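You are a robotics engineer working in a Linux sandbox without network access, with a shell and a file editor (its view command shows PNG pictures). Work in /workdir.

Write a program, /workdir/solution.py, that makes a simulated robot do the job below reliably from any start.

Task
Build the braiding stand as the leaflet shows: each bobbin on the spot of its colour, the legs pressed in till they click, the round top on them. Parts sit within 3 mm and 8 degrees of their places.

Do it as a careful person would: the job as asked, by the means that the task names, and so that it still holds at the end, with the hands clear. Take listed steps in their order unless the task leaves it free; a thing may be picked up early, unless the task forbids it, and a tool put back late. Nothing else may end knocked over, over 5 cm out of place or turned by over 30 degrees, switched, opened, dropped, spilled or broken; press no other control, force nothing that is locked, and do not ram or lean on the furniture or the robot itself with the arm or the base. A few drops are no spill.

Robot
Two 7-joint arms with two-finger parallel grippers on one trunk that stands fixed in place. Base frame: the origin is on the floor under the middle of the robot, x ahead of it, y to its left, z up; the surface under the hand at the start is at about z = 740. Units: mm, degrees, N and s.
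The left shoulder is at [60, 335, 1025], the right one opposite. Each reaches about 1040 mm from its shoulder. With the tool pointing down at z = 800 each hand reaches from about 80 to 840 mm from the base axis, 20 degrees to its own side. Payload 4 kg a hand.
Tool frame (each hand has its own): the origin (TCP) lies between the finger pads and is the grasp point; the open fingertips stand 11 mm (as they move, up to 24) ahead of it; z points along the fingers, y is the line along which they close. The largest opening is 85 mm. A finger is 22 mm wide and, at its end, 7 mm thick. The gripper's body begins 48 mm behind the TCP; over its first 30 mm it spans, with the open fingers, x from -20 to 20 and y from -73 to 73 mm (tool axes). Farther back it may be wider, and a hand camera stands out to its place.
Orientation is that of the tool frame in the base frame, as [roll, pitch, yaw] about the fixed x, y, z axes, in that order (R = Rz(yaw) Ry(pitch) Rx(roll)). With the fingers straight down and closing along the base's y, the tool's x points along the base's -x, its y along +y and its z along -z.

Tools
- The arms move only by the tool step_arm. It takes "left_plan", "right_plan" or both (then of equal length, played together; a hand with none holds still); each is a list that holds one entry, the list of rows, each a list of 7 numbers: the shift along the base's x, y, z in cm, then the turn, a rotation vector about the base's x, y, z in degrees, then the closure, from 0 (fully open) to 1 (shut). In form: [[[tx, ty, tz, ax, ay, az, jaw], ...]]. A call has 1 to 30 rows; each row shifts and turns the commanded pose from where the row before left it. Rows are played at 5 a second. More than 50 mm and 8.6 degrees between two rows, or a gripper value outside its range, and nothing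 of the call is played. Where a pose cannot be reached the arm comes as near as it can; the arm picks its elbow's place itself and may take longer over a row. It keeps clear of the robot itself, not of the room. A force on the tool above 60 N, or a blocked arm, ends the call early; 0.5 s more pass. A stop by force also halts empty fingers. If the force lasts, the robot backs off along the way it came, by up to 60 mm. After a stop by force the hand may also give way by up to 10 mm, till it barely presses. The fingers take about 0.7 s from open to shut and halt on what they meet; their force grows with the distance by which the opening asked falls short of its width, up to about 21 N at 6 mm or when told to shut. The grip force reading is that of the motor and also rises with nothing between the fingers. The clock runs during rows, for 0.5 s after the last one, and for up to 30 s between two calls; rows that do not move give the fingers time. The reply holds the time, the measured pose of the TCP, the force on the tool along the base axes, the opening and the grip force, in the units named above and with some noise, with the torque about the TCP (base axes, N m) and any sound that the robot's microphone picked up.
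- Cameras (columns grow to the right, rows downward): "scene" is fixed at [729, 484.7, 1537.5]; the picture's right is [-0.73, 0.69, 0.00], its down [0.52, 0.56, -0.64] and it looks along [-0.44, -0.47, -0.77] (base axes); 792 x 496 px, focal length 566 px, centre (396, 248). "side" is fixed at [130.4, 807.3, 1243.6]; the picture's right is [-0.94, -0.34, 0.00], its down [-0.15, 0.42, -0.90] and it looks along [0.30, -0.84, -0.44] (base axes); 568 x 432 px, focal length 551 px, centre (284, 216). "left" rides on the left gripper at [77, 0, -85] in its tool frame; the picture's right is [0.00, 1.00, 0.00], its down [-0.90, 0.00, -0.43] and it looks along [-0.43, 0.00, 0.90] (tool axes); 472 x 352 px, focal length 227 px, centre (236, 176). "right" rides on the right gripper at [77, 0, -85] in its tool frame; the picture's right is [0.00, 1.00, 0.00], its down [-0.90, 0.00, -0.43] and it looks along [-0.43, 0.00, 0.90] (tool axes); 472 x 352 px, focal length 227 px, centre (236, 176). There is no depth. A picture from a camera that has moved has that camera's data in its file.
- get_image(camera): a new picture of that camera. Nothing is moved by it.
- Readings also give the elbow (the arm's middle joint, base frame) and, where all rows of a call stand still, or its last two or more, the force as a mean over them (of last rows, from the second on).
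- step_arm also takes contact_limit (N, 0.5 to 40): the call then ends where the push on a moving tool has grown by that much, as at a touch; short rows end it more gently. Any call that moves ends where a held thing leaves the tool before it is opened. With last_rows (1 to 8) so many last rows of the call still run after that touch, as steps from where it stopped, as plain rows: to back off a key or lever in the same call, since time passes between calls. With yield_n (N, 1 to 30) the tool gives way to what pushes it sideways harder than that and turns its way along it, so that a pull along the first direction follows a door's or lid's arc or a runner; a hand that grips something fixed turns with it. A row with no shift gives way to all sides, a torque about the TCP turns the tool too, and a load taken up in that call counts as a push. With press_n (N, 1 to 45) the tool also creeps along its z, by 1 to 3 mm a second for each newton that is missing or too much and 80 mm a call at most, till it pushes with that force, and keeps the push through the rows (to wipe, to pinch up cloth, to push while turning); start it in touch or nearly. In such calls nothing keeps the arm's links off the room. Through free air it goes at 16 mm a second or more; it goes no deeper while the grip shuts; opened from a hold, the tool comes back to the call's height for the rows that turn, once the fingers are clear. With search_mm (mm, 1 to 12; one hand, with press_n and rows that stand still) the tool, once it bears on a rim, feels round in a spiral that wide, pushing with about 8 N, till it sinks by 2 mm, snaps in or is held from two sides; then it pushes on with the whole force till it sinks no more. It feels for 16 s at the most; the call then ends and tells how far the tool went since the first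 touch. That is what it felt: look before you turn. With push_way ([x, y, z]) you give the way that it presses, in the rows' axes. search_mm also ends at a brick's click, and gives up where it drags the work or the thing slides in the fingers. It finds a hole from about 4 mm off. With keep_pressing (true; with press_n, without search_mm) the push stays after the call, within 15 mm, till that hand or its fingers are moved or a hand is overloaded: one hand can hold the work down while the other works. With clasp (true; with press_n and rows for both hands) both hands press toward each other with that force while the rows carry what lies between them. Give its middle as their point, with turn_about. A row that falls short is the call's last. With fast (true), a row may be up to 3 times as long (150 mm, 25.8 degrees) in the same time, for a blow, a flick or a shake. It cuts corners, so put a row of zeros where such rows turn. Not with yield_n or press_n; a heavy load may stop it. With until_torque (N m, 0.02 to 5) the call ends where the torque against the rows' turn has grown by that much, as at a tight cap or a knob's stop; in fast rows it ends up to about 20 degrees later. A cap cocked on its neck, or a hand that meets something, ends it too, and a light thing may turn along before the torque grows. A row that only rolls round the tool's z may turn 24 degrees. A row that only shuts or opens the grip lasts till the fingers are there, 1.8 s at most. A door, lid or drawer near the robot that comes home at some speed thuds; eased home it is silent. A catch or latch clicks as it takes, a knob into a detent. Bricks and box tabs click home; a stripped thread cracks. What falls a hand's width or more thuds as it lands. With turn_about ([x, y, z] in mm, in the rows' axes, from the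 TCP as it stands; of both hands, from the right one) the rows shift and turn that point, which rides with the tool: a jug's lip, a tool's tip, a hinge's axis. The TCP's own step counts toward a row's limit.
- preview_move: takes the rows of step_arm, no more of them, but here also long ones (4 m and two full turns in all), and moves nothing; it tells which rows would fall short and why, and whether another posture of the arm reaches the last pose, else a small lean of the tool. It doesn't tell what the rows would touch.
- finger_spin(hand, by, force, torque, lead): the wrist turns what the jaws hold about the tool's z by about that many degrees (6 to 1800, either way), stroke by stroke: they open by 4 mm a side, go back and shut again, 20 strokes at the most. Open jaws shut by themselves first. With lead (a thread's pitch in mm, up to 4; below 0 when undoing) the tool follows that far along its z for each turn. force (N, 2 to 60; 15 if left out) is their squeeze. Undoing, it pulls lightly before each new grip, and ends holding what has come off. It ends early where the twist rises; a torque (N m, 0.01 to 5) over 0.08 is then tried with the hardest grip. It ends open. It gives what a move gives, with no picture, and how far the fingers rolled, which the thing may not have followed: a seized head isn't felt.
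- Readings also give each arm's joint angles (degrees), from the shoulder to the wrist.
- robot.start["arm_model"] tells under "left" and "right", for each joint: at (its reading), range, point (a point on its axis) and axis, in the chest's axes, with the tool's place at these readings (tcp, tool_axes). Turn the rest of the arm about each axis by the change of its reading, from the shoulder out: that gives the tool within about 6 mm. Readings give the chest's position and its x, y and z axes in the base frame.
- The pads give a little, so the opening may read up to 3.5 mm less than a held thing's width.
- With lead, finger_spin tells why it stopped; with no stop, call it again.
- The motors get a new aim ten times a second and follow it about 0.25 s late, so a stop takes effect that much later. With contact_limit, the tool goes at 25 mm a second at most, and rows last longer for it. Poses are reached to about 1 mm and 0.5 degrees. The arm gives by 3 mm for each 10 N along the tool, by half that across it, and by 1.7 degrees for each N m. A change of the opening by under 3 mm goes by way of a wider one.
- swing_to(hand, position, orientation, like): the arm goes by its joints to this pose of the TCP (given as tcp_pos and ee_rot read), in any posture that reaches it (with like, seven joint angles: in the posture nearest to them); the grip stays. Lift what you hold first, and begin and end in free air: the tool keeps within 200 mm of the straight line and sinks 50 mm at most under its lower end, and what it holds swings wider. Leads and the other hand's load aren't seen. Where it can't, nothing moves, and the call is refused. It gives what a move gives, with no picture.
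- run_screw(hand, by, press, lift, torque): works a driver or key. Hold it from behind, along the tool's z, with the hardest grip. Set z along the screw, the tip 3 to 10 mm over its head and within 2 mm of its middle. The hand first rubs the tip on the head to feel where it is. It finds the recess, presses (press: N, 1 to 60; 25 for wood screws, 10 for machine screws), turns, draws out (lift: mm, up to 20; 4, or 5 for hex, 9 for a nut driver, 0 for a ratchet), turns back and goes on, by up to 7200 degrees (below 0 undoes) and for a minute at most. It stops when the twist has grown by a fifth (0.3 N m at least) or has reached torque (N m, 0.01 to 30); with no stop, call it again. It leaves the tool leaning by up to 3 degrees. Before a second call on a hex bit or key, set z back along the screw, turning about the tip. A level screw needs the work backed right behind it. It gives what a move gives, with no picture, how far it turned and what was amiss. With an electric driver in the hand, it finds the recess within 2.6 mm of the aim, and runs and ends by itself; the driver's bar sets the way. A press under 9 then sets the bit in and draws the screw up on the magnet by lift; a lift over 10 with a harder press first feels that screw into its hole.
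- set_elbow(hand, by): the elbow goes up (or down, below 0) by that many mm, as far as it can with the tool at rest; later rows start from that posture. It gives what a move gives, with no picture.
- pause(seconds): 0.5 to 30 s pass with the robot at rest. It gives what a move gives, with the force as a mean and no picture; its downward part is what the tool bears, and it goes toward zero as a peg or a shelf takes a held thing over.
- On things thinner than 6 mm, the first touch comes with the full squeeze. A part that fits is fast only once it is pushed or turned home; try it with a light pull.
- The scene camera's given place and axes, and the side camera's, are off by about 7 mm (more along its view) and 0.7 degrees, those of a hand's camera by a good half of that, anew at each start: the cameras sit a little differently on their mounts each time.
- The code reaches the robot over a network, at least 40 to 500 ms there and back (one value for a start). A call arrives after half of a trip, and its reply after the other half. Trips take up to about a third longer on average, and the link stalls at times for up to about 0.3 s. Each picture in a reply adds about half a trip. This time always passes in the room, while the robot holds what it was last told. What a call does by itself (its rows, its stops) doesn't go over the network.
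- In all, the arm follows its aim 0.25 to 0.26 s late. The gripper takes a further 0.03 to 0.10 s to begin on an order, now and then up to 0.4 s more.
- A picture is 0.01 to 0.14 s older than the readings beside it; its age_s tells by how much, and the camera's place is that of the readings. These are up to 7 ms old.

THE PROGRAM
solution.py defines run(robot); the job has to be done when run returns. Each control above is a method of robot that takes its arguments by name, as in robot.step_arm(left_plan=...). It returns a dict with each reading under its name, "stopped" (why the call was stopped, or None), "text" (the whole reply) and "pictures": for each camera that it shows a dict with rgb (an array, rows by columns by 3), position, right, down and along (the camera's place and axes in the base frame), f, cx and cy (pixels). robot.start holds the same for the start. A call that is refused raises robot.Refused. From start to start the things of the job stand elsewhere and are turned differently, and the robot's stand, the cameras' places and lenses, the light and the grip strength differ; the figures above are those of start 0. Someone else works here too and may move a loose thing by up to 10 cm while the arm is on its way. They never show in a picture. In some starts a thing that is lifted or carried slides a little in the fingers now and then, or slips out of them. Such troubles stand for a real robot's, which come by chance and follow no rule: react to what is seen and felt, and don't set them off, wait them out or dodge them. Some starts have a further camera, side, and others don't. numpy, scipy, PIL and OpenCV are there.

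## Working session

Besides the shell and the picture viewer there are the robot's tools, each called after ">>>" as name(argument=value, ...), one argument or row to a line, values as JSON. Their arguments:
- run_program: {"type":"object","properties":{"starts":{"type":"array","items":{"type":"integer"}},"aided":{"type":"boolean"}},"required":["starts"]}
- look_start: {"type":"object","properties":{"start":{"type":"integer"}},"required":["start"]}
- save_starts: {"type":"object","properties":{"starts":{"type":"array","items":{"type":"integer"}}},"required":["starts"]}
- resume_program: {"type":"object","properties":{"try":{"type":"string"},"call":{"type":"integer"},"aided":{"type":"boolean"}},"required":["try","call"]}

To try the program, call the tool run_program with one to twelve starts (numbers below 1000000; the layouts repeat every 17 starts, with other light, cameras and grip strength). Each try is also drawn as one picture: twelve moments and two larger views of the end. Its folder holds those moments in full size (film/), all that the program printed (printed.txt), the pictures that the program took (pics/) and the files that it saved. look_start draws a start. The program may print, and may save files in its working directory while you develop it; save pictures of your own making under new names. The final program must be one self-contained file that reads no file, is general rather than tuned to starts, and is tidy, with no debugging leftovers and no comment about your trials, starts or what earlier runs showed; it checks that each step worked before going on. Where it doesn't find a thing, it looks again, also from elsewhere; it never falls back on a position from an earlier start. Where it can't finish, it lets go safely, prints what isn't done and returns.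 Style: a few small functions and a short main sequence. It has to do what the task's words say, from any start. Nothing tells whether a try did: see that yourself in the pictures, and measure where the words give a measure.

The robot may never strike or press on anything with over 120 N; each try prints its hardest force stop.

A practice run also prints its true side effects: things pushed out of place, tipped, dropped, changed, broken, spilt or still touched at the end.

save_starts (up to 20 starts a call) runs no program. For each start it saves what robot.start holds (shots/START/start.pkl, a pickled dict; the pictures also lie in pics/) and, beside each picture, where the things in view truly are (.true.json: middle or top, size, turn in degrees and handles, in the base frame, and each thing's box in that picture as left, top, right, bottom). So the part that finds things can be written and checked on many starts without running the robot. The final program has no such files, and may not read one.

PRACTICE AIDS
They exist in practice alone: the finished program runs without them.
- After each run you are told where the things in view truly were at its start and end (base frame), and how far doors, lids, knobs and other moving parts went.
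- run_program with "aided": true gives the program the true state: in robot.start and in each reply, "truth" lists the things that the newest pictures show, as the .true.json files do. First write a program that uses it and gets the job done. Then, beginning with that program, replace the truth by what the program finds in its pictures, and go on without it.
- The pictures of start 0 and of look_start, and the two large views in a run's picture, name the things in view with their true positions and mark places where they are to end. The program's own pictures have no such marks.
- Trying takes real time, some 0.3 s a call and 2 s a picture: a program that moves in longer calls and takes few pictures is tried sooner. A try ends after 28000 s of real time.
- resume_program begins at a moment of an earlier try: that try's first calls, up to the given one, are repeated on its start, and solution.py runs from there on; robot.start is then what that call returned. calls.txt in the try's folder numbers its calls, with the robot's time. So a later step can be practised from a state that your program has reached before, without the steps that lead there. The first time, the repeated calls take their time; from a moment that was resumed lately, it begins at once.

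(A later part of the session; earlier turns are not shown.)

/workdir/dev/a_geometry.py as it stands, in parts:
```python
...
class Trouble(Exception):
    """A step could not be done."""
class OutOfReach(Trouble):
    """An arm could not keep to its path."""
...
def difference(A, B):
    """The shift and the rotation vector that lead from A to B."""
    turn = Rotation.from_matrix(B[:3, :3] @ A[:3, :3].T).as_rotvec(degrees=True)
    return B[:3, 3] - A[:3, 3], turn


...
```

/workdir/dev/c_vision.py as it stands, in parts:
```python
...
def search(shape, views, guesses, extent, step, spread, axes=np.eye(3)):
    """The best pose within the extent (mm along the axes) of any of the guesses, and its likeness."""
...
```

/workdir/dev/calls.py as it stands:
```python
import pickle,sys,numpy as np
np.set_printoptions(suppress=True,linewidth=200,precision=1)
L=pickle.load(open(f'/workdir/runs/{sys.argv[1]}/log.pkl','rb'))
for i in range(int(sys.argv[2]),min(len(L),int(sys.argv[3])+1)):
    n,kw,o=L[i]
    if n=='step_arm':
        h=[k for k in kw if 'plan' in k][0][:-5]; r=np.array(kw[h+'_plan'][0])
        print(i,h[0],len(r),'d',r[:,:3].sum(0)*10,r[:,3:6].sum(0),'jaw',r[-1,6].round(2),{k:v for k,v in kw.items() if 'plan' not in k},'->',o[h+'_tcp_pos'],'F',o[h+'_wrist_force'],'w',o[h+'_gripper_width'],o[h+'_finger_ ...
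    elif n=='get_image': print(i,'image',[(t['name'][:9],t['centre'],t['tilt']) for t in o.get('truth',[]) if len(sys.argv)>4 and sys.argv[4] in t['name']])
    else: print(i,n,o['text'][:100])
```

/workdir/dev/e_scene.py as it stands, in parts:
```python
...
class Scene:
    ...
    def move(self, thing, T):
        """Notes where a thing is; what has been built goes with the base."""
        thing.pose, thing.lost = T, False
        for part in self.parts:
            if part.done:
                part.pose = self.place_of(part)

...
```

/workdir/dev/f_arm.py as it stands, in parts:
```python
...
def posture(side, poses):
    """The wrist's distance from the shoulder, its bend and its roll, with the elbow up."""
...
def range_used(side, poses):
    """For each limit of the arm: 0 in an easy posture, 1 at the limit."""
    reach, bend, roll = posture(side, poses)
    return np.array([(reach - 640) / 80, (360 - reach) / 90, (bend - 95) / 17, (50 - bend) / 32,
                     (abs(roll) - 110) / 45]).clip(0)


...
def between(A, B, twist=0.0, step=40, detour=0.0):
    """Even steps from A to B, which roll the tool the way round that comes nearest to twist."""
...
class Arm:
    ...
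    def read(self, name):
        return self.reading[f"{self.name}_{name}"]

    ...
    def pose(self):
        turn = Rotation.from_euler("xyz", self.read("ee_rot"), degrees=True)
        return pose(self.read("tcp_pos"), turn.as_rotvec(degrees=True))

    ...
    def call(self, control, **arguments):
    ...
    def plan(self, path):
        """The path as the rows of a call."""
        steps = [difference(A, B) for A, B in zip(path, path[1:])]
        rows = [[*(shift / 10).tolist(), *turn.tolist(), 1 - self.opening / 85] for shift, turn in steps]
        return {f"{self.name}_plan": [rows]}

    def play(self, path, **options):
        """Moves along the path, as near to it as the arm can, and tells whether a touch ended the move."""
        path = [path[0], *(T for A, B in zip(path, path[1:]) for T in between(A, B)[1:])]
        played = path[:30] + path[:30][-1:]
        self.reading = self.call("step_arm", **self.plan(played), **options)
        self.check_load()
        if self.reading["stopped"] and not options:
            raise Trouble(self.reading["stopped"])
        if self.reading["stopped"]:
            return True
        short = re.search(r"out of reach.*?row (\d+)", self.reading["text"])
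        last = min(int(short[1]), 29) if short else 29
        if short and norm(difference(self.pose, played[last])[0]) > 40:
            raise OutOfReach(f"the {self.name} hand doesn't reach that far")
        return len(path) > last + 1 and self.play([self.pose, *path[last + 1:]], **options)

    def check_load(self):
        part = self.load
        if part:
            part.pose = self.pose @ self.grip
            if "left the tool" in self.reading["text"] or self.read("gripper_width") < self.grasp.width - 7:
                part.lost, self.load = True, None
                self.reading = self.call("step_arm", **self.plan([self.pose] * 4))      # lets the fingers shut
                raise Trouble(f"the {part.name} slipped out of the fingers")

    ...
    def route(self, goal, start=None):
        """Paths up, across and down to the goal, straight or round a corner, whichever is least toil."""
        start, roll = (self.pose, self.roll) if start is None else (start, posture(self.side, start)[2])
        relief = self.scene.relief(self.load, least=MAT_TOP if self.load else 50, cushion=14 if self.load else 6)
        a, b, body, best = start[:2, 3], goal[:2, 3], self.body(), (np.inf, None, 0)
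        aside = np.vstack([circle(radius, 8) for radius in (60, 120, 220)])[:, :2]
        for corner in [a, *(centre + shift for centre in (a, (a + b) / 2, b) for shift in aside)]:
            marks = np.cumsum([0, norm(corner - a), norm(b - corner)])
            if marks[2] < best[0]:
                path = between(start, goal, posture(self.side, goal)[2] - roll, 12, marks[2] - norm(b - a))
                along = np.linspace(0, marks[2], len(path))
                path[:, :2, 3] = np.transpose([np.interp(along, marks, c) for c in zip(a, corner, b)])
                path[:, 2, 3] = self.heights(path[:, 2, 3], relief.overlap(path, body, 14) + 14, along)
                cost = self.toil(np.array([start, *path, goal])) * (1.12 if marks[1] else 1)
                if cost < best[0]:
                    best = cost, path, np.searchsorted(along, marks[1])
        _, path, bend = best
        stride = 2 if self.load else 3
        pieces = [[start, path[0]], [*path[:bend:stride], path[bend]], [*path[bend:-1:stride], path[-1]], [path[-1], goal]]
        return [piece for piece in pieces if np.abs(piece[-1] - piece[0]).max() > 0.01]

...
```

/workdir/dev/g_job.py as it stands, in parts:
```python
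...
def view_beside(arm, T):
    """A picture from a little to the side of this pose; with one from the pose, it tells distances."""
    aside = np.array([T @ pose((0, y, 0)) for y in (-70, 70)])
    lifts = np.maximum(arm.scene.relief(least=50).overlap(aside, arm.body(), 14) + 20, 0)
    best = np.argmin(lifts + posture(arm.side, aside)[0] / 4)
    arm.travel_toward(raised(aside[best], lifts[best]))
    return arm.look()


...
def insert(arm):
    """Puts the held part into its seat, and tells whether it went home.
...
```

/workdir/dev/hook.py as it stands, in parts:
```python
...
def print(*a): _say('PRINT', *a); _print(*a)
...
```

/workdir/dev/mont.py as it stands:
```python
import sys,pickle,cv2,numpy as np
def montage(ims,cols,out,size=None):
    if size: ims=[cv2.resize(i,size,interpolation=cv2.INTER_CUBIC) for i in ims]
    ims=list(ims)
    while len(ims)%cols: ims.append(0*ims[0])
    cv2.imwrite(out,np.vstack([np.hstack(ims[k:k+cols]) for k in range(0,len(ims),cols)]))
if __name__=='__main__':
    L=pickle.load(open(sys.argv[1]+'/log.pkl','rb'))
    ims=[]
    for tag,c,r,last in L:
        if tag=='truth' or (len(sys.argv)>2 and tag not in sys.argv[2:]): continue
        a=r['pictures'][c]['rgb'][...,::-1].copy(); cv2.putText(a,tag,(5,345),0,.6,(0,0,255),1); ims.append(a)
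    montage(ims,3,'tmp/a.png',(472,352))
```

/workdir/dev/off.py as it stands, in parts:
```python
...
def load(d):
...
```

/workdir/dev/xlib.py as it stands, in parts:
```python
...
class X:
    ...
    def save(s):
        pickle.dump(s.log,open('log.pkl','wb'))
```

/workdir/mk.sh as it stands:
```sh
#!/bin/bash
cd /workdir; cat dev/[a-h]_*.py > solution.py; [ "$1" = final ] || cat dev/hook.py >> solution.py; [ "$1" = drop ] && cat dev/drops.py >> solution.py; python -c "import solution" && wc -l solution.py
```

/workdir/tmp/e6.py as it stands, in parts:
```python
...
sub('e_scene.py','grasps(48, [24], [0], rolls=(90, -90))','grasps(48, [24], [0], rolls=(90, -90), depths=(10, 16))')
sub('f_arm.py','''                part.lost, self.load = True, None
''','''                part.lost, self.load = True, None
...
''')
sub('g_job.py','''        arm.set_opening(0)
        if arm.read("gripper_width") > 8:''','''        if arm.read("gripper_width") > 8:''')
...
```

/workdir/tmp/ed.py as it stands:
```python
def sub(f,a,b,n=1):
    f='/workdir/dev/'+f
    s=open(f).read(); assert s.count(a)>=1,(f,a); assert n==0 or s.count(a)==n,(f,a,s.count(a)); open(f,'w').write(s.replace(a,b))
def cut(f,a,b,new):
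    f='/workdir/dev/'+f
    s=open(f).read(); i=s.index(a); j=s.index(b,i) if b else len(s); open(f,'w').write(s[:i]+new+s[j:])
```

```bash
cd /workdir; python - <<'E'
import pickle,numpy as np
np.set_printoptions(suppress=True,linewidth=220,precision=1)
L=pickle.load(open('runs/020_start87/log.pkl','rb'))
for i in list(range(94,135))+[200,600]:
    n,kw,o=L[i]
    if n=='step_arm':
        h=[k for k in kw if 'plan' in k][0][:-5]; r=np.array(kw[h+'_plan'][0])
        print(i,h[0],len(r),'d',r[:,:3].sum(0)*10,r[:,3:6].sum(0),'->',o[h+'_tcp_pos'],o[h+'_ee_rot'],o[h+'_joint angles'])
    else: print(i,n,list(kw)[:1],o['text'][:230].replace('\n',' '))
E
```

```text
94 get_image ['camera'] taken
95 r 2 d [0.  0.  8.5] [ 0.  0. -0.] -> [581.3, -30.5, 850.3] [-171.5, 14.2, -179.9] [19.5, 51.1, -35.4, 76.6, 49.3, 63.3, 111.2]
96 r 18 d [-131.3 -529.5  259.7] [ 20.7   6.8 -97.7] -> [452.0, -559.0, 1108.0] [179.9, -0.3, 80.0] [-46.2, 21.3, -24.5, 70.7, 8.4, 89.8, 103.2]
97 preview_move ['left_plan'] every row is in reach
98 preview_move ['left_plan'] left hand would fall short: row 21, 22, 23, 24, 25, 26, 27, 28, 29, 30 (row 21: the arm would meet the robot's body; short by 5.0 mm and 4.0 degrees; another posture of the arm reaches the last pose)
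99 preview_move ['left_plan'] left hand would fall short: row 21, 22, 23, 24, 25, 26, 27, 28, 29, 30 (row 21: the arm would meet the robot's body; short by 14.0 mm and 14.0 degrees; another posture of the arm reaches the last pose)
100 preview_move ['left_plan'] left hand would fall short: row 21, 22, 23, 24, 25, 26, 27, 28, 29, 30 (row 21: the arm would meet the robot's body; short by 25.0 mm and 22.0 degrees; another posture of the arm reaches the last pose)
101 preview_move ['right_plan'] right hand would fall short: row 25, 29, 30 (row 25: the arm would meet the robot's body; short by 6.0 mm and 3.0 degrees; another posture of the arm reaches the last pose)
102 preview_move ['right_plan'] right hand would fall short: row 27, 28, 29, 30 (row 27: the arm would meet the robot's body; short by 16.0 mm and 8.0 degrees; another posture of the arm reaches the last pose)
103 preview_move ['left_plan'] left hand would fall short: row 26, 27, 28, 29, 30 (row 26: the arm would meet the robot's body; short by 32.0 mm and 14.0 degrees; another posture of the arm reaches the last pose)
104 preview_move ['left_plan'] left hand would fall short: row 21, 22, 23, 24, 25, 26, 27, 28, 29, 30 (row 21: joint 6, 7 at its end (1 is at the shoulder); short by 21.0 mm and 13.0 degrees; another posture of the arm reaches the last pose)
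105 preview_move ['right_plan'] right hand would fall short: row 25, 29, 30 (row 25: the arm would meet the robot's body; short by 6.0 mm and 3.0 degrees; another posture of the arm reaches the last pose)
106 preview_move ['left_plan'] every row is in reach
107 preview_move ['left_plan'] every row is in reach
108 l 4 d [0. 0. 0.] [0. 0. 0.] -> [450.1, 558.4, 1109.2] [179.8, -0.2, -79.9] [-8.5, 20.7, 34.4, 72.1, -11.6, 90.9, 120.8]
109 l 30 d [ -86.5 -404.3 -207.3] [-61.2 -35.4 192.9] -> [363.3, 158.5, 903.3] [149.8, 19.7, 120.5] [-72.2, -24.7, -104.6, 142.5, -39.2, 2.7, -127.1]
110 l 9 d [ -22.5 -111.3  -58.8] [-35.2  -9.6  41.4] -> [339.5, 46.9, 844.6] [-179.8, 45.1, -179.9] [-81.8, -37.8, -146.2, 135.6, -81.7, -22.9, -169.0]
111 l 2 d [  1.3   0.3 -10.1] [0.1 0.1 0.2] -> [341.2, 47.4, 834.3] [-179.8, 45.1, -179.5] [-86.8, -38.5, -152.7, 135.6, -79.1, -26.7, -172.5]
112 get_image ['camera'] taken
113 l 2 d [0.  0.  6.5] [0. 0. 0.] -> [342.0, 46.9, 840.7] [-179.8, 45.0, -179.5] [-86.3, -37.4, -151.9, 135.4, -81.3, -26.3, -169.5]
114 l 30 d [ -0.9 -39.9   0.1] [ 146.9    0.5 -146.6] -> [340.5, 6.4, 840.7] [-155.1, -39.0, -36.2] [-84.9, -38.9, -152.8, 128.3, -95.9, -26.8, 51.8]
115 l 23 d [  0.5 -29.2   0. ] [ 107.9    0.6 -107.8] -> [342.3, -15.3, 839.8] [-153.4, 38.0, -141.0] [-100.8, -37.6, -175.2, 125.2, -94.2, -40.6, 175.2]
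116 l 6 d [-1.3 -7.5  0.9] [ 21.1   0.3 -20.7] -> [341.8, -14.9, 838.0] [-153.9, 38.7, -142.4] [-100.3, -38.0, -174.9, 125.5, -93.1, -40.6, 175.1]
117 l 6 d [-0.8 -7.9  2.7] [ 20.4   0.5 -19.6] -> [341.8, -15.0, 838.0] [-154.3, 39.1, -143.1] [-100.2, -38.1, -174.8, 125.6, -92.9, -40.7, 175.4]
118 l 6 d [-0.8 -7.8  2.7] [ 19.9   0.7 -19.2] -> [340.7, -14.7, 836.7] [-154.7, 39.6, -144.8] [-99.9, -38.2, -174.5, 126.3, -91.1, -40.4, 174.7]
119 l 6 d [ 0.3 -8.1  4. ] [ 19.4   0.8 -17.7] -> [341.1, -13.7, 836.8] [-155.1, 40.0, -145.6] [-99.8, -38.3, -174.4, 126.6, -90.7, -40.5, 174.9]
120 l 6 d [-0.1 -9.1  3.9] [ 18.9   1.  -17.1] -> [341.0, -13.6, 836.7] [-155.5, 40.4, -146.3] [-99.6, -38.4, -174.3, 126.6, -90.5, -40.6, 175.3]
121 l 6 d [ 0.  -9.2  4. ] [ 18.4   1.1 -16.7] -> [340.9, -13.3, 835.6] [-156.4, 40.5, -147.9] [-100.6, -38.3, -175.3, 126.9, -89.7, -40.8, 175.9]
122 l 5 d [ 0.1 -9.5  5.1] [ 17.8   0.8 -15.7] -> [341.2, -13.5, 834.8] [-156.8, 40.9, -148.7] [-100.4, -38.6, -175.2, 127.0, -89.3, -40.9, 176.0]
123 l 5 d [-0.2 -9.3  5.9] [ 17.4   0.9 -15.1] -> [341.2, -13.3, 834.7] [-156.9, 40.9, -149.2] [-100.4, -38.5, -175.0, 127.3, -88.3, -40.6, 175.5]
124 l 5 d [-0.2 -9.5  6. ] [ 17.3   0.8 -14.7] -> [340.2, -13.0, 833.9] [-157.4, 41.5, -150.4] [-100.1, -38.7, -174.9, 127.5, -87.9, -40.9, 175.7]
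125 l 5 d [ 0.8 -9.8  6.8] [ 16.7   1.1 -13.8] -> [340.2, -12.9, 833.8] [-157.5, 41.6, -150.9] [-100.0, -38.7, -174.8, 127.9, -86.9, -40.6, 175.3]
126 l 5 d [ 0.8 -9.9  6.9] [ 16.6   1.1 -13.3] -> [340.6, -12.5, 833.0] [-157.9, 41.9, -151.7] [-99.9, -38.8, -174.6, 128.1, -86.4, -40.7, 175.3]
127 l 5 d [  0.4 -10.3   7.7] [ 16.2   1.2 -12.8] -> [340.6, -12.4, 833.0] [-158.4, 42.3, -152.5] [-99.8, -38.9, -174.5, 128.1, -86.2, -40.8, 175.7]
128 l 5 d [  0.4 -10.4   7.7] [ 15.7   1.4 -12.3] -> [340.5, -12.1, 831.8] [-158.4, 42.3, -153.0] [-99.8, -39.0, -174.4, 128.5, -85.1, -40.6, 174.9]
129 l 5 d [  0.5 -10.7   8.9] [ 15.7   1.3 -11.8] -> [340.5, -12.0, 831.7] [-158.9, 42.7, -153.9] [-99.6, -39.1, -174.2, 128.6, -84.9, -40.6, 175.3]
130 l 5 d [  0.5 -10.8   9. ] [ 15.2   1.5 -11.2] -> [340.6, -12.1, 831.8] [-159.1, 43.0, -154.4] [-100.2, -39.2, -175.2, 128.7, -84.6, -41.4, 175.5]
131 l 5 d [  0.4 -10.7   8.9] [ 15.    1.7 -10.8] -> [340.7, -12.1, 831.0] [-159.1, 42.9, -154.8] [-100.3, -39.2, -175.1, 129.0, -83.5, -41.2, 174.8]
132 l 5 d [  0.3 -10.7   9.7] [ 15.    1.6 -10.4] -> [340.7, -12.3, 831.2] [-159.5, 43.2, -155.1] [-100.1, -39.4, -175.0, 128.7, -84.3, -41.4, 175.7]
133 l 5 d [  0.3 -10.5   9.5] [ 14.6   1.7 -10.4] -> [340.9, -11.3, 830.8] [-159.6, 43.3, -155.6] [-100.1, -39.3, -174.9, 129.2, -83.1, -41.2, 174.9]
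134 l 5 d [  0.1 -11.5   9.9] [ 14.5   1.7 -10. ] -> [340.9, -11.3, 830.9] [-160.1, 43.6, -156.5] [-100.0, -39.4, -174.8, 129.3, -82.9, -41.3, 175.3]
200 l 4 d [  0.9 -11.7  11.9] [12.4  1.6 -6.9] -> [340.1, -11.1, 828.8] [-162.4, 44.4, -160.5] [-92.5, -40.3, -164.7, 129.5, -81.7, -34.9, 175.9]
600 l 4 d [  0.9 -11.7  11.9] [12.4  1.6 -6.9] -> [340.1, -11.1, 828.8] [-162.4, 44.4, -160.5] [-92.5, -40.3, -164.7, 129.5, -81.7, -34.9, 175.9]
```

```bash
cd /workdir; sed -n 64,100p runs/020_start90/trace.txt | cut -c1-300; python dev/calls.py 020_start90 222 266 blue | cut -c1-220
```

```text
[205 375s p56] insert True short -0.4 
[211 380s p58] confirm yellow bobbin True 0.82 (0.82/0.71) at [531.5 -45.5 791.5] tilt 0.2/0 err [ 0.5 -1.5  0.5] 
[215 388s p58] choose_grasp ===== blue bobbin left w36/50 in part [-0.  0. 32.] [  0.   0. -10.] at [617.1 254.6 776.5] z [  0.   0. -10.] posture [566.2  49.1  81.8] 
[222 397s p60] confirm blue bobbin True 0.67 (0.41/0.67!) at [616.2 254.9 762.1] tilt 19.8/21 err [-0.8  0.9 -0.9] 
[222 397s p60] PRINT Trying again: the blue bobbin needs another grasp.
[224 397s p60] choose_grasp ===== blue bobbin left w36/50 in part [-0.  0. 29.] [  0.   0. -10.] at [619.6 254.8 772.3] z [-3.4  0.1 -9.4] posture [671.   84.9  -4.8] 
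[231 408s p62] confirm blue bobbin True 0.62 (0.55/0.62!) at [614.5 254.4 764.2] tilt 28.1/21 err [-2.5  0.4  1.2] 
[235 414s p63] check_grip 0.41/0.39 0.41/0.42 w 35.3 grip [2.5 0.5 9. ] TRUE [ 2.5 -0.1 10.2] axis [0.  0.1] at [617.6 253.4 764. ] tilt 28.1/20 err [ 0.6 -0.6  1. ] off [147.5 370.8 -24.9] 
[237 416s p63]    > left hand would fall short: row 1, 2 (row 1: joint 6 at its end (1 is at the shoulder); short by 40.0 mm and 0.0 degrees; another posture of the arm reaches the last pose {} [None]
[238 416s p63]    > left hand would fall short: row 1, 2 (row 1: joint 6 at its end (1 is at the shoulder); short by 36.0 mm and 0.0 degrees; another posture of the arm reaches the last pose {} [None]
[239 416s p63]    > left hand would fall short: row 1, 2 (row 1: joint 6 at its end (1 is at the shoulder); short by 36.0 mm and 0.0 degrees; another posture of the arm reaches the last pose {} [None]
[240 416s p63]    > left hand would fall short: row 1, 2 (row 1: joint 6 at its end (1 is at the shoulder); short by 36.0 mm and 0.0 degrees; another posture of the arm reaches the last pose {} [None]
[241 416s p63]    > left hand would fall short: row 1, 2, 3 (row 1: joint 6 at its end (1 is at the shoulder); short by 40.0 mm and 0.0 degrees; another posture of the arm reaches the last p {} [None]
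[242 416s p63]    > left hand would fall short: row 1, 2 (row 1: joint 6 at its end (1 is at the shoulder); short by 29.0 mm and 2.0 degrees; another posture of the arm reaches the last pose {} [None]
[243 416s p63]    > left hand would fall short: row 1, 2 (row 1: joint 6 at its end (1 is at the shoulder); short by 36.0 mm and 0.0 degrees; another posture of the arm reaches the last pose {} [None]
[244 416s p63]    > left hand would fall short: row 1, 2 (row 1: joint 6 at its end (1 is at the shoulder); short by 29.0 mm and 2.0 degrees; another posture of the arm reaches the last pose {} [None]
[245 416s p63]    > left hand would fall short: row 1, 2, 3 (row 1: joint 6 at its end (1 is at the shoulder); short by 49.0 mm and 0.0 degrees; another posture of the arm reaches the last p {} [None]
[246 416s p63]    > left hand would fall short: row 1, 2 (row 1: joint 6 at its end (1 is at the shoulder); short by 36.0 mm and 0.0 degrees; another posture of the arm reaches the last pose {} [None]
[246 416s p63] PRINT Trying again: there is no room for the hand that sets the blue bobbin down.
[247 416s p63]    > left hand would fall short: row 1, 2, 3, 4, 5 (row 1: joint 6 at its end (1 is at the shoulder); short by 36.0 mm and 0.0 degrees; another posture of the arm reaches the  {} [None]
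[248 416s p63]    > left hand would fall short: row 1, 2 (row 1: joint 6 at its end (1 is at the shoulder); short by 36.0 mm and 0.0 degrees; another posture of the arm reaches the last pose {} [None]
[249 421s p63]    > stopped in row 1 (left hand): touch {'contact_limit': 4} [[0.4, 0.4, 0.9]]
[252 428s p63]    > left hand out of reach, approached as far as the arm can: row 3 (row 3: joint 6 at its end (1 is at the shoulder); short by 10.0 mm and 1.0 degrees) {} [[-0.1, -1.3, 0.1]]
[263 445s p67] find blue bobbin 0.56 at [615.8 254.7 763.8] tilt 13.1/20 err [-1.2  0.7  0.8] 
[265 445s p67] choose_grasp ===== blue bobbin left w36/50 in part [-0.  0. 26.] [  0.   0. -10.] at [617.4 254.4 768.3] z [-2.2  0.4 -9.7] posture [635.2  71.7 -13.2] 
[272 461s p69] confirm blue bobbin True 0.64 (0.48/0.64!) at [616.3 254.  763.4] tilt 19.6/20 err [-0.7  0.   0.4] 
[272 461s p69] PRINT Trying again: the blue bobbin needs another grasp.
[274 461s p69] choose_grasp ===== blue bobbin left w36/50 in part [-0.  0. 29.] [  0.   0. -10.] at [619.7 254.1 772.3] z [-3.4 -0.1 -9.4] posture [669.7  84.4 -22. ] 
[281 471s p71] confirm blue bobbin True 0.63 (0.63/0.68) at [613.7 253.7 763.5] tilt 25.8/20 err [-3.3 -0.3  0.5] 
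[285 477s p72] check_grip 0.55/0.54 0.55/0.66 w 35.5 grip [-1.5 -0.5 10.6] TRUE [ 2.5 -0.1  9.6] axis [-0.4  0.3] at [613.  253.3 763.9] tilt 25.7/20 err [-4.  -0.7  0.9] off [143.6 370.1 -25.4] 
[292 489s p73] check_grip 0.54/0.52 0.54/0.75! w 35.5 grip [1.7 0.4 9.8] TRUE [ 2.6 -0.1  9.3] axis [-6.1  0.2] at [ 463.  -119.1  843.5] tilt 5.5/6 err [-1.  -0.1 -0.5] off [ 4.3 -3.5 52.5] 
[292 489s p73] confirm base True 0.82 (0.82/0.83) at [459.7 -45.  772.8] tilt 0.1/0 err [-0.3  0.  -0.2] 
[294 491s p74] check_grip 0.78/0.78 0.78/0.78 w 35.3 grip [1.7 0.4 9.5] TRUE [ 1.5 -0.2  9.3] axis [-6.1  0.2] at [ 458.8 -114.6  819.8] tilt 0.5/1 err [-0.2 -0.6 -0.2] off [-0.3  0.2 29. ] 
[294 491s p74] confirm base True 0.79 (0.79/0.84) at [459.6 -44.7 772.6] tilt 0.1/0 err [-0.4  0.3 -0.4] 
[295 494s p74]    > stopped in row 2 (left hand): touch {'contact_limit': 9} [[-0.2, 1.3, 0.6]]
[295 494s p74] insert True short 0.8 
[301 499s p76] confirm blue bobbin True 0.76 (0.76/0.71) at [ 459.2 -115.3  791.4] tilt 0.7/0 err [-0.8 -0.3  0.4] 
222 image [('blue silk', [617.0, 254.0, 763.0], 21)]
223 preview_move every row is in reach
224 preview_move every row is in reach
225 l 4 d [0. 0. 0.] [0. 0. 0.] jaw 0.41 {} -> [616.5, 254.7, 830.9] F [-0.1, -1.0, 0.2] w 50.7 0.1 t 401.5  []
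226 l 2 d [0. 0. 3.] [0. 0. 0.] jaw 0.41 {} -> [616.7, 254.6, 834.1] F [0.4, 0.4, 0.3] w 50.7 0.1 t 402.6  []
227 l 14 d [ 5.3 70.2  8.2] [15.7 19.3 86.4] jaw 0.41 {} -> [622.2, 324.5, 842.3] F [0.4, -0.1, 0.0] w 50.7 0.0 t 406.0  []
228 image [('blue silk', [617.0, 254.0, 763.0], 21)]
229 l 3 d [ -2.6 -69.7 -12.5] [ 0.4  0.1 -0.5] jaw 0.41 {} -> [619.7, 254.1, 829.7] F [0.7, -0.5, -0.1] w 50.7 0.0 t 407.4  []
230 l 2 d [-0.1  0.7 -2.4] [-0.4 -0.1  0.1] jaw 0.41 {} -> [619.2, 254.7, 827.2] F [0.1, 0.4, -0.5] w 50.7 0.0 t 408.4  []
231 image [('blue silk', [617.0, 254.0, 763.0], 21)]
232 l 3 d [ -0.   -0.6 -14.2] [ 0.   8.2 -1.6] jaw 0.41 {} -> [619.8, 254.9, 812.9] F [0.8, 0.6, 0.2] w 50.7 0.0 t 410.3  []
233 l 2 d [ -0.6  -0.8 -39.9] [0.2 0.  0.1] jaw 0.41 {'contact_limit': 4} -> [619.7, 253.7, 773.3] F [0.1, -0.3, 0.3] w 50.7 0.1 t 412.7  []
234 l 4 d [0. 0. 0.] [-0.  0. -0.] jaw 1.0 {} -> [619.6, 253.8, 773.2] F [-0.8, 0.3, 0.3] w 35.3 42.7 t 414.5  []
235 image [('blue silk', [617.0, 254.0, 763.0], 20)]
236 l 2 d [ 0.  0. 15.] [-0.  0. -0.] jaw 1.0 {} -> [618.7, 253.6, 788.2] F [-0.5, 0.5, 0.3] w 35.3 42.9 t 415.9  []
237 preview_move left hand would fall short: row 1, 2 (row 1: joint 6 at its end (1 is at the shoulder); short by 40.
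238 preview_move left hand would fall short: row 1, 2 (row 1: joint 6 at its end (1 is at the shoulder); short by 36.
239 preview_move left hand would fall short: row 1, 2 (row 1: joint 6 at its end (1 is at the shoulder); short by 36.
240 preview_move left hand would fall short: row 1, 2 (row 1: joint 6 at its end (1 is at the shoulder); short by 36.
241 preview_move left hand would fall short: row 1, 2, 3 (row 1: joint 6 at its end (1 is at the shoulder); short by 
242 preview_move left hand would fall short: row 1, 2 (row 1: joint 6 at its end (1 is at the shoulder); short by 29.
243 preview_move left hand would fall short: row 1, 2 (row 1: joint 6 at its end (1 is at the shoulder); short by 36.
244 preview_move left hand would fall short: row 1, 2 (row 1: joint 6 at its end (1 is at the shoulder); short by 29.
245 preview_move left hand would fall short: row 1, 2, 3 (row 1: joint 6 at its end (1 is at the shoulder); short by 
246 preview_move left hand would fall short: row 1, 2 (row 1: joint 6 at its end (1 is at the shoulder); short by 36.
247 preview_move left hand would fall short: row 1, 2, 3, 4, 5 (row 1: joint 6 at its end (1 is at the shoulder); sho
248 preview_move left hand would fall short: row 1, 2 (row 1: joint 6 at its end (1 is at the shoulder); short by 36.
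249 l 3 d [  0.    0.  -48.2] [0. 0. 0.] jaw 1.0 {'contact_limit': 4} -> [619.6, 253.9, 773.0] F [0.4, 0.4, 0.9] w 35.3 42.5 t 421.4 stopped in row 1 (left hand): the force on the tool changed by as much []
250 l 4 d [0. 0. 0.] [-0.  0. -0.] jaw 0.41 {} -> [619.6, 253.9, 773.0] F [-0.5, -0.5, -0.3] w 50.0 0.0 t 423.1  []
251 l 3 d [ 0.  0. 65.] [0. 0. 0.] jaw 0.41 {} -> [617.9, 254.0, 837.2] F [-0.3, -0.3, 0.4] w 50.0 0.0 t 424.3  []
252 l 4 d [ 0.   0.  91.9] [-0.  0. -0.] jaw 0.41 {} -> [617.0, 254.7, 919.5] F [-0.1, -1.3, 0.1] w 50.0 0.0 t 427.5  []
253 l 17 d [-21.9 110.2  64.2] [-45.  -51.7 -88.9] jaw 0.41 {} -> [595.6, 364.1, 984.6] F [-0.4, 0.8, 0.2] w 50.0 0.1 t 431.5  []
254 image [('blue silk', [617.0, 254.0, 763.0], 20)]
255 l 2 d [0.  0.  1.1] [ 0. -0. -0.] jaw 0.41 {} -> [594.9, 364.3, 985.4] F [0.6, 0.5, 0.0] w 50.0 0.0 t 432.7  []
256 l 6 d [ -73.8 -104.1    6.2] [ 20.8 -13.4  16.5] jaw 0.41 {} -> [520.9, 260.3, 991.8] F [-0.3, -0.3, 0.3] w 50.0 0.0 t 434.6  []
257 image [('blue silk', [617.0, 254.0, 763.0], 20)]
258 l 2 d [0.  0.  3.4] [ 0.  0. -0.] jaw 0.41 {} -> [520.9, 260.3, 995.2] F [-0.1, 0.0, 0.0] w 50.0 0.0 t 435.8  []
259 l 13 d [89.  20.6 13.3] [-19.8  25.6  72.7] jaw 0.41 {} -> [610.7, 280.5, 1007.9] F [-1.1, 0.4, -0.1] w 50.0 0.1 t 439.1  []
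260 image [('blue silk', [617.0, 254.0, 763.0], 20)]
261 l 21 d [-49.7 -61.9  -4.7] [  30.6  -11.  -138.2] jaw 0.41 {} -> [560.5, 218.1, 1003.7] F [0.4, 0.3, 1.0] w 50.0 0.1 t 444.1  []
262 l 2 d [ 0.5  0.5 -2.1] [ 0.  -0.2 -0. ] jaw 0.41 {} -> [561.0, 219.5, 1001.7] F [0.0, -0.1, -0.4] w 50.0 0.0 t 445.1  []
263 image [('blue silk', [617.0, 254.0, 763.0], 20)]
264 preview_move every row is in reach
265 preview_move every row is in reach
266 l 4 d [0. 0. 0.] [0. 0. 0.] jaw 0.41 {} -> [561.0, 219.3, 1001.8] F [0.2, 0.4, -0.8] w 50.0 0.1 t 452.0  []
```

```bash
cd /workdir; grep -c SWING runs/0{14,15,16,17,19,20}*/trace.txt | grep -v ":0"; python - <<'E'
exec(open('/workdir/dev/off.py').read())
rows=[]
for d in sorted(glob.glob('/workdir/runs/01[4579]*')+glob.glob('/workdir/runs/020*')):
    try: L=pickle.load(open(d+'/log.pkl','rb'))
    except Exception: continue
    for i,(n,kw,o) in enumerate(L[:700]):
        if n=='step_arm':
            h=[k for k in kw if 'plan' in k][0][:-5];s=1 if h=='left' else -1
            T=pose(o[h+'_tcp_pos'],Rotation.from_euler('xyz',o[h+'_ee_rot'],degrees=True).as_rotvec(degrees=True))
            rows.append((int(d.split('start')[1]),i,s,*posture(s,T),*o[h+'_joint angles'],*T[:3,3],*T[:3,2]))
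R=np.array(rows);np.save('/workdir/tmp/post.npy',R)
dr=(R[:,2]*R[:,12]-R[:,5]+180)%360-180
print(len(R),'roll diff pct',np.percentile(abs(dr),[50,90,99,99.9]))
np.set_printoptions(precision=1)
last=None
for r,x in zip(R,dr):
    if abs(x)>50 and (last is None or r[0]!=last[0] or r[1]>last[1]+8): print(r[:6],r[6:13],r[13:],round(x))
    if abs(x)>50: last=r
E
```

```text
runs/015_start18/trace.txt:2
runs/015_start20/trace.txt:3
runs/015_start23/trace.txt:1
runs/015_start24/trace.txt:7
runs/015_start26/trace.txt:2
runs/015_start33/trace.txt:2
runs/016_start34/trace.txt:3
runs/016_start38/trace.txt:2
runs/016_start44/trace.txt:3
runs/016_start47/trace.txt:5
runs/016_start49/trace.txt:4
runs/017_start53/trace.txt:2
runs/017_start56/trace.txt:5
runs/017_start57/trace.txt:2
runs/017_start67/trace.txt:1
runs/019_start68/trace.txt:1
runs/019_start71/trace.txt:5
runs/019_start73/trace.txt:1
runs/019_start74/trace.txt:1
runs/019_start77/trace.txt:1
runs/019_start78/trace.txt:2
runs/019_start81/trace.txt:3
runs/019_start83/trace.txt:3
runs/020_start86/trace.txt:1
runs/020_start94/trace.txt:1
11392 roll diff pct [  8.36  29.35 177.69 178.81]
[  1.  174.   -1.  330.9  49.3 130.3] [ 93.6  28.1 138.5 130.1 -26.7  57.9 -78.4] [ 317.8 -411.3 1001.     0.2   -0.1   -1. ] -52
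[  1.  345.   -1.  297.   50.6  74.6] [155.2  34.1 143.  136.8 -20.3  51.1  -6.4] [ 263.3 -204.3  987.9    0.4   -0.    -0.9] -68
[  1.  365.   -1.  554.6  77.3 141.2] [ 95.7  71.   74.   85.8 -22.1  69.4 -89.9] [435.4 -39.  858.5   0.4  -0.6  -0.7] -51
[  16.    50.    -1.   331.7   24.  -120.5] [-18.1  36.6 -46.2 127.9  22.3  11.9  37.3] [ 396.1 -117.9  830.1    0.1    0.4   -0.9] 83
[ 16.  146.   -1.  353.6  60.4   8.6] [ 68.4 -62.8 113.4 125.6  25.9  61.8 -69.5] [ 213.  -439.   834.9    0.     0.7   -0.7] 61
[ 16.  168.   -1.  287.4  58.  131.8] [ 72.5  48.5 161.2 137.7 -28.5  82.  -40. ] [ 224.5 -392.9  999.5    0.2   -0.1   -1. ] -92
[ 16.  181.   -1.  579.9  88.6 133.2] [103.8  92.1 117.3  79.6 -48.4  92.7 -58.9] [402.   32.8 950.2   0.6  -0.6  -0.6] -74
[ 16.  242.   -1.  436.2  43.5 -27.7] [ 79.8  67.2  98.1 111.1 -66.1  89.   92.5] [ 407.9 -114.7  860.9    0.     0.    -1. ] -65
[ 20.  138.   -1.  270.2  70.5  75.2] [ -24.5  -37.9   23.4  140.4   -1.1   59.3 -125.4] [ 177.6 -420.   993.9    0.4   -0.    -0.9] 50
[ 20.  153.   -1.  365.6  35.2   1.4] [ 95.4 -53.4 123.5 123.3  52.7  53.9 -53.2] [ 265.5 -529.8  765.8   -0.2    0.2   -1. ] 52
[ 23.   93.   -1.  398.8  27.5   0.2] [ 47.3  44.8  49.8 117.8 -52.2  42.6  51.2] [ 442.1 -236.7  776.6    0.    -0.    -1. ] -51
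[  24.    50.    -1.   336.    24.3 -118.6] [-14.2  34.5 -40.5 127.3   3.2  11.9  56.2] [ 398.8 -116.9  830.5    0.1    0.4   -0.9] 62
[ 24.  419.    1.  314.2  45.   76.4] [-46.6 -29.3 -50.3 131.2 -27.8  49.2 137.6] [315.  220.5 992.1   0.4  -0.   -0.9] 61
[ 26.  184.    1.  383.5  61.1 -11.9] [ 86.7 -59.7 123.5 119.9  17.6  56.7 -62.3] [278.2 423.  819.   -0.   -0.7  -0.7] -50
[  33.    54.    -1.   327.1   22.5 -130.7] [-10.4  36.3 -34.8 128.9 -12.9   7.4  73.4] [ 397.1 -119.5  809.     0.1    0.4   -0.9] 57
[ 53.  323.    1.  246.3  40.8 -37.6] [115.8 -38.4  90.9 146.1  58.5   3.9 176.5] [350.9 127.6 937.6   0.3  -0.7  -0.7] -146
[  56.    72.    -1.   388.4   28.2 -124.3] [-15.   39.4 -40.5 117.4   8.5  18.3  68. ] [ 456.5 -116.4  828.1    0.1    0.4   -0.9] 56
[ 81.  274.    1.  333.1  50.1  75.1] [-30.5 -25.  -57.9 127.8 -14.6  47.1 125.3] [290.3 160.2 995.2   0.4   0.   -0.9] 50
[ 101.    67.    -1.   327.6   22.9 -125.3] [-10.7  34.5 -35.7 128.8 -10.8   9.2  70.2] [ 394.  -118.2  819.3    0.1    0.4   -0.9] 55
[  87.    83.    -1.   493.9   37.9 -127.6] [-17.3  51.6 -47.7  96.   24.2  33.6  76.3] [ 566.4 -112.   828.4    0.1    0.4   -0.9] 51
[ 87.  109.    1.  252.6  28.9 102.5] [ -72.2  -24.7 -104.6  142.5  -39.2    2.7 -127.1] [363.3 158.5 903.3   0.6   0.   -0.8] 130
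[  94.    69.    -1.   356.5   21.6 -130.4] [ -0.2  37.2 -31.4 123.8 -12.5   8.4  77.2] [409.1 -67.2 809.7   0.1   0.4  -0.9] 53
```

```bash
cd /workdir; python - <<'E'
import sys; sys.path.insert(0,'tmp')
from ed import *
cut('f_arm.py','    def play(self, path, **options):','    def check_load(self):','''    def play(self, path, **options):
        """Moves along the path, as near to it as the arm can, and tells whether a touch ended the move."""
        for _ in range(12):
            path = [path[0], *(T for A, B in zip(path, path[1:]) for T in between(A, B)[1:])]
            played = path[:30] + path[:30][-1:]
            self.reading = self.call("step_arm", **self.plan(played), **options)
            self.check_load()
            if self.reading["stopped"] and not options:
                raise Trouble(self.reading["stopped"])
            short = re.search(r"out of reach.*?row (\\d+)", self.reading["text"])
            last = min(int(short[1]), 29) if short else 29
            if short and norm(difference(self.pose, played[last])[0]) > 40:
                break
            if self.reading["stopped"] or len(path) <= last + 1:
                return bool(self.reading["stopped"])
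            path = [self.pose, *path[last + 1:]]
        raise OutOfReach(f"the {self.name} hand doesn't reach that far")

''')
sub('f_arm.py','''        start, roll = (self.pose, self.roll) if start is None else (start, posture(self.side, start)[2])
''','''        start = self.pose if start is None else start
        roll = posture(self.side, start)[2]
        roll += 360 * round((self.roll - roll) / 540)
''')
sub('g_job.py','best = np.argmin(lifts + posture(arm.side, aside)[0] / 4)','best = np.argmin(lifts + posture(arm.side, aside)[0] / 10 + 80 * norm(range_used(arm.side, aside), axis=0))')
E
grep -n "roll += 360" -B4 -A3 dev/f_arm.py
```

```text
30-def between(A, B, twist=0.0, step=40, detour=0.0):
31-    """Even steps from A to B, which roll the tool the way round that comes nearest to twist."""
32-    swing = unit(np.cross(A[:3, 2], B[:3, 2])) * angle(A[:3, 2], B[:3, 2])
33-    roll = heading(inv(moved(A, turn=swing)) @ B)
34:    roll += 360 * round((twist - roll) / 360)
35-    shift = B[:3, 3] - A[:3, 3]
36-    t = np.linspace(0, 1, int(max(norm(shift) + detour, 5 * np.hypot(norm(swing), roll)) / step) + 2)[:, None]
37-    return pose(A[:3, 3] + t * shift, t * swing) @ pose(-A[:3, 3]) @ A @ pose(turn=t * roll * UP)
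--
118-    def route(self, goal, start=None):
119-        """Paths up, across and down to the goal, straight or round a corner, whichever is least toil."""
120-        start = self.pose if start is None else start
121-        roll = posture(self.side, start)[2]
122:        roll += 360 * round((self.roll - roll) / 540)
123-        relief = self.scene.relief(self.load, least=MAT_TOP if self.load else 50, cushion=14 if self.load else 6)
124-        a, b, body, best = start[:2, 3], goal[:2, 3], self.body(), (np.inf, None, 0)
125-        aside = np.vstack([circle(radius, 8) for radius in (60, 120, 220)])[:, :2]
```

```bash
cd /workdir; python - <<'E'
import sys; sys.path.insert(0,'tmp')
from ed import *
sub('f_arm.py','''        roll = posture(self.side, start)[2]
        roll += 360 * round((self.roll - roll) / 540)
''','''        twist = posture(self.side, goal)[2] - posture(self.side, start)[2]
''')
sub('f_arm.py','between(start, goal, posture(self.side, goal)[2] - roll, 12, marks[2] - norm(b - a))','between(start, goal, twist, 12, marks[2] - norm(b - a))')
E
./mk.sh
```

```text
1384 solution.py
```

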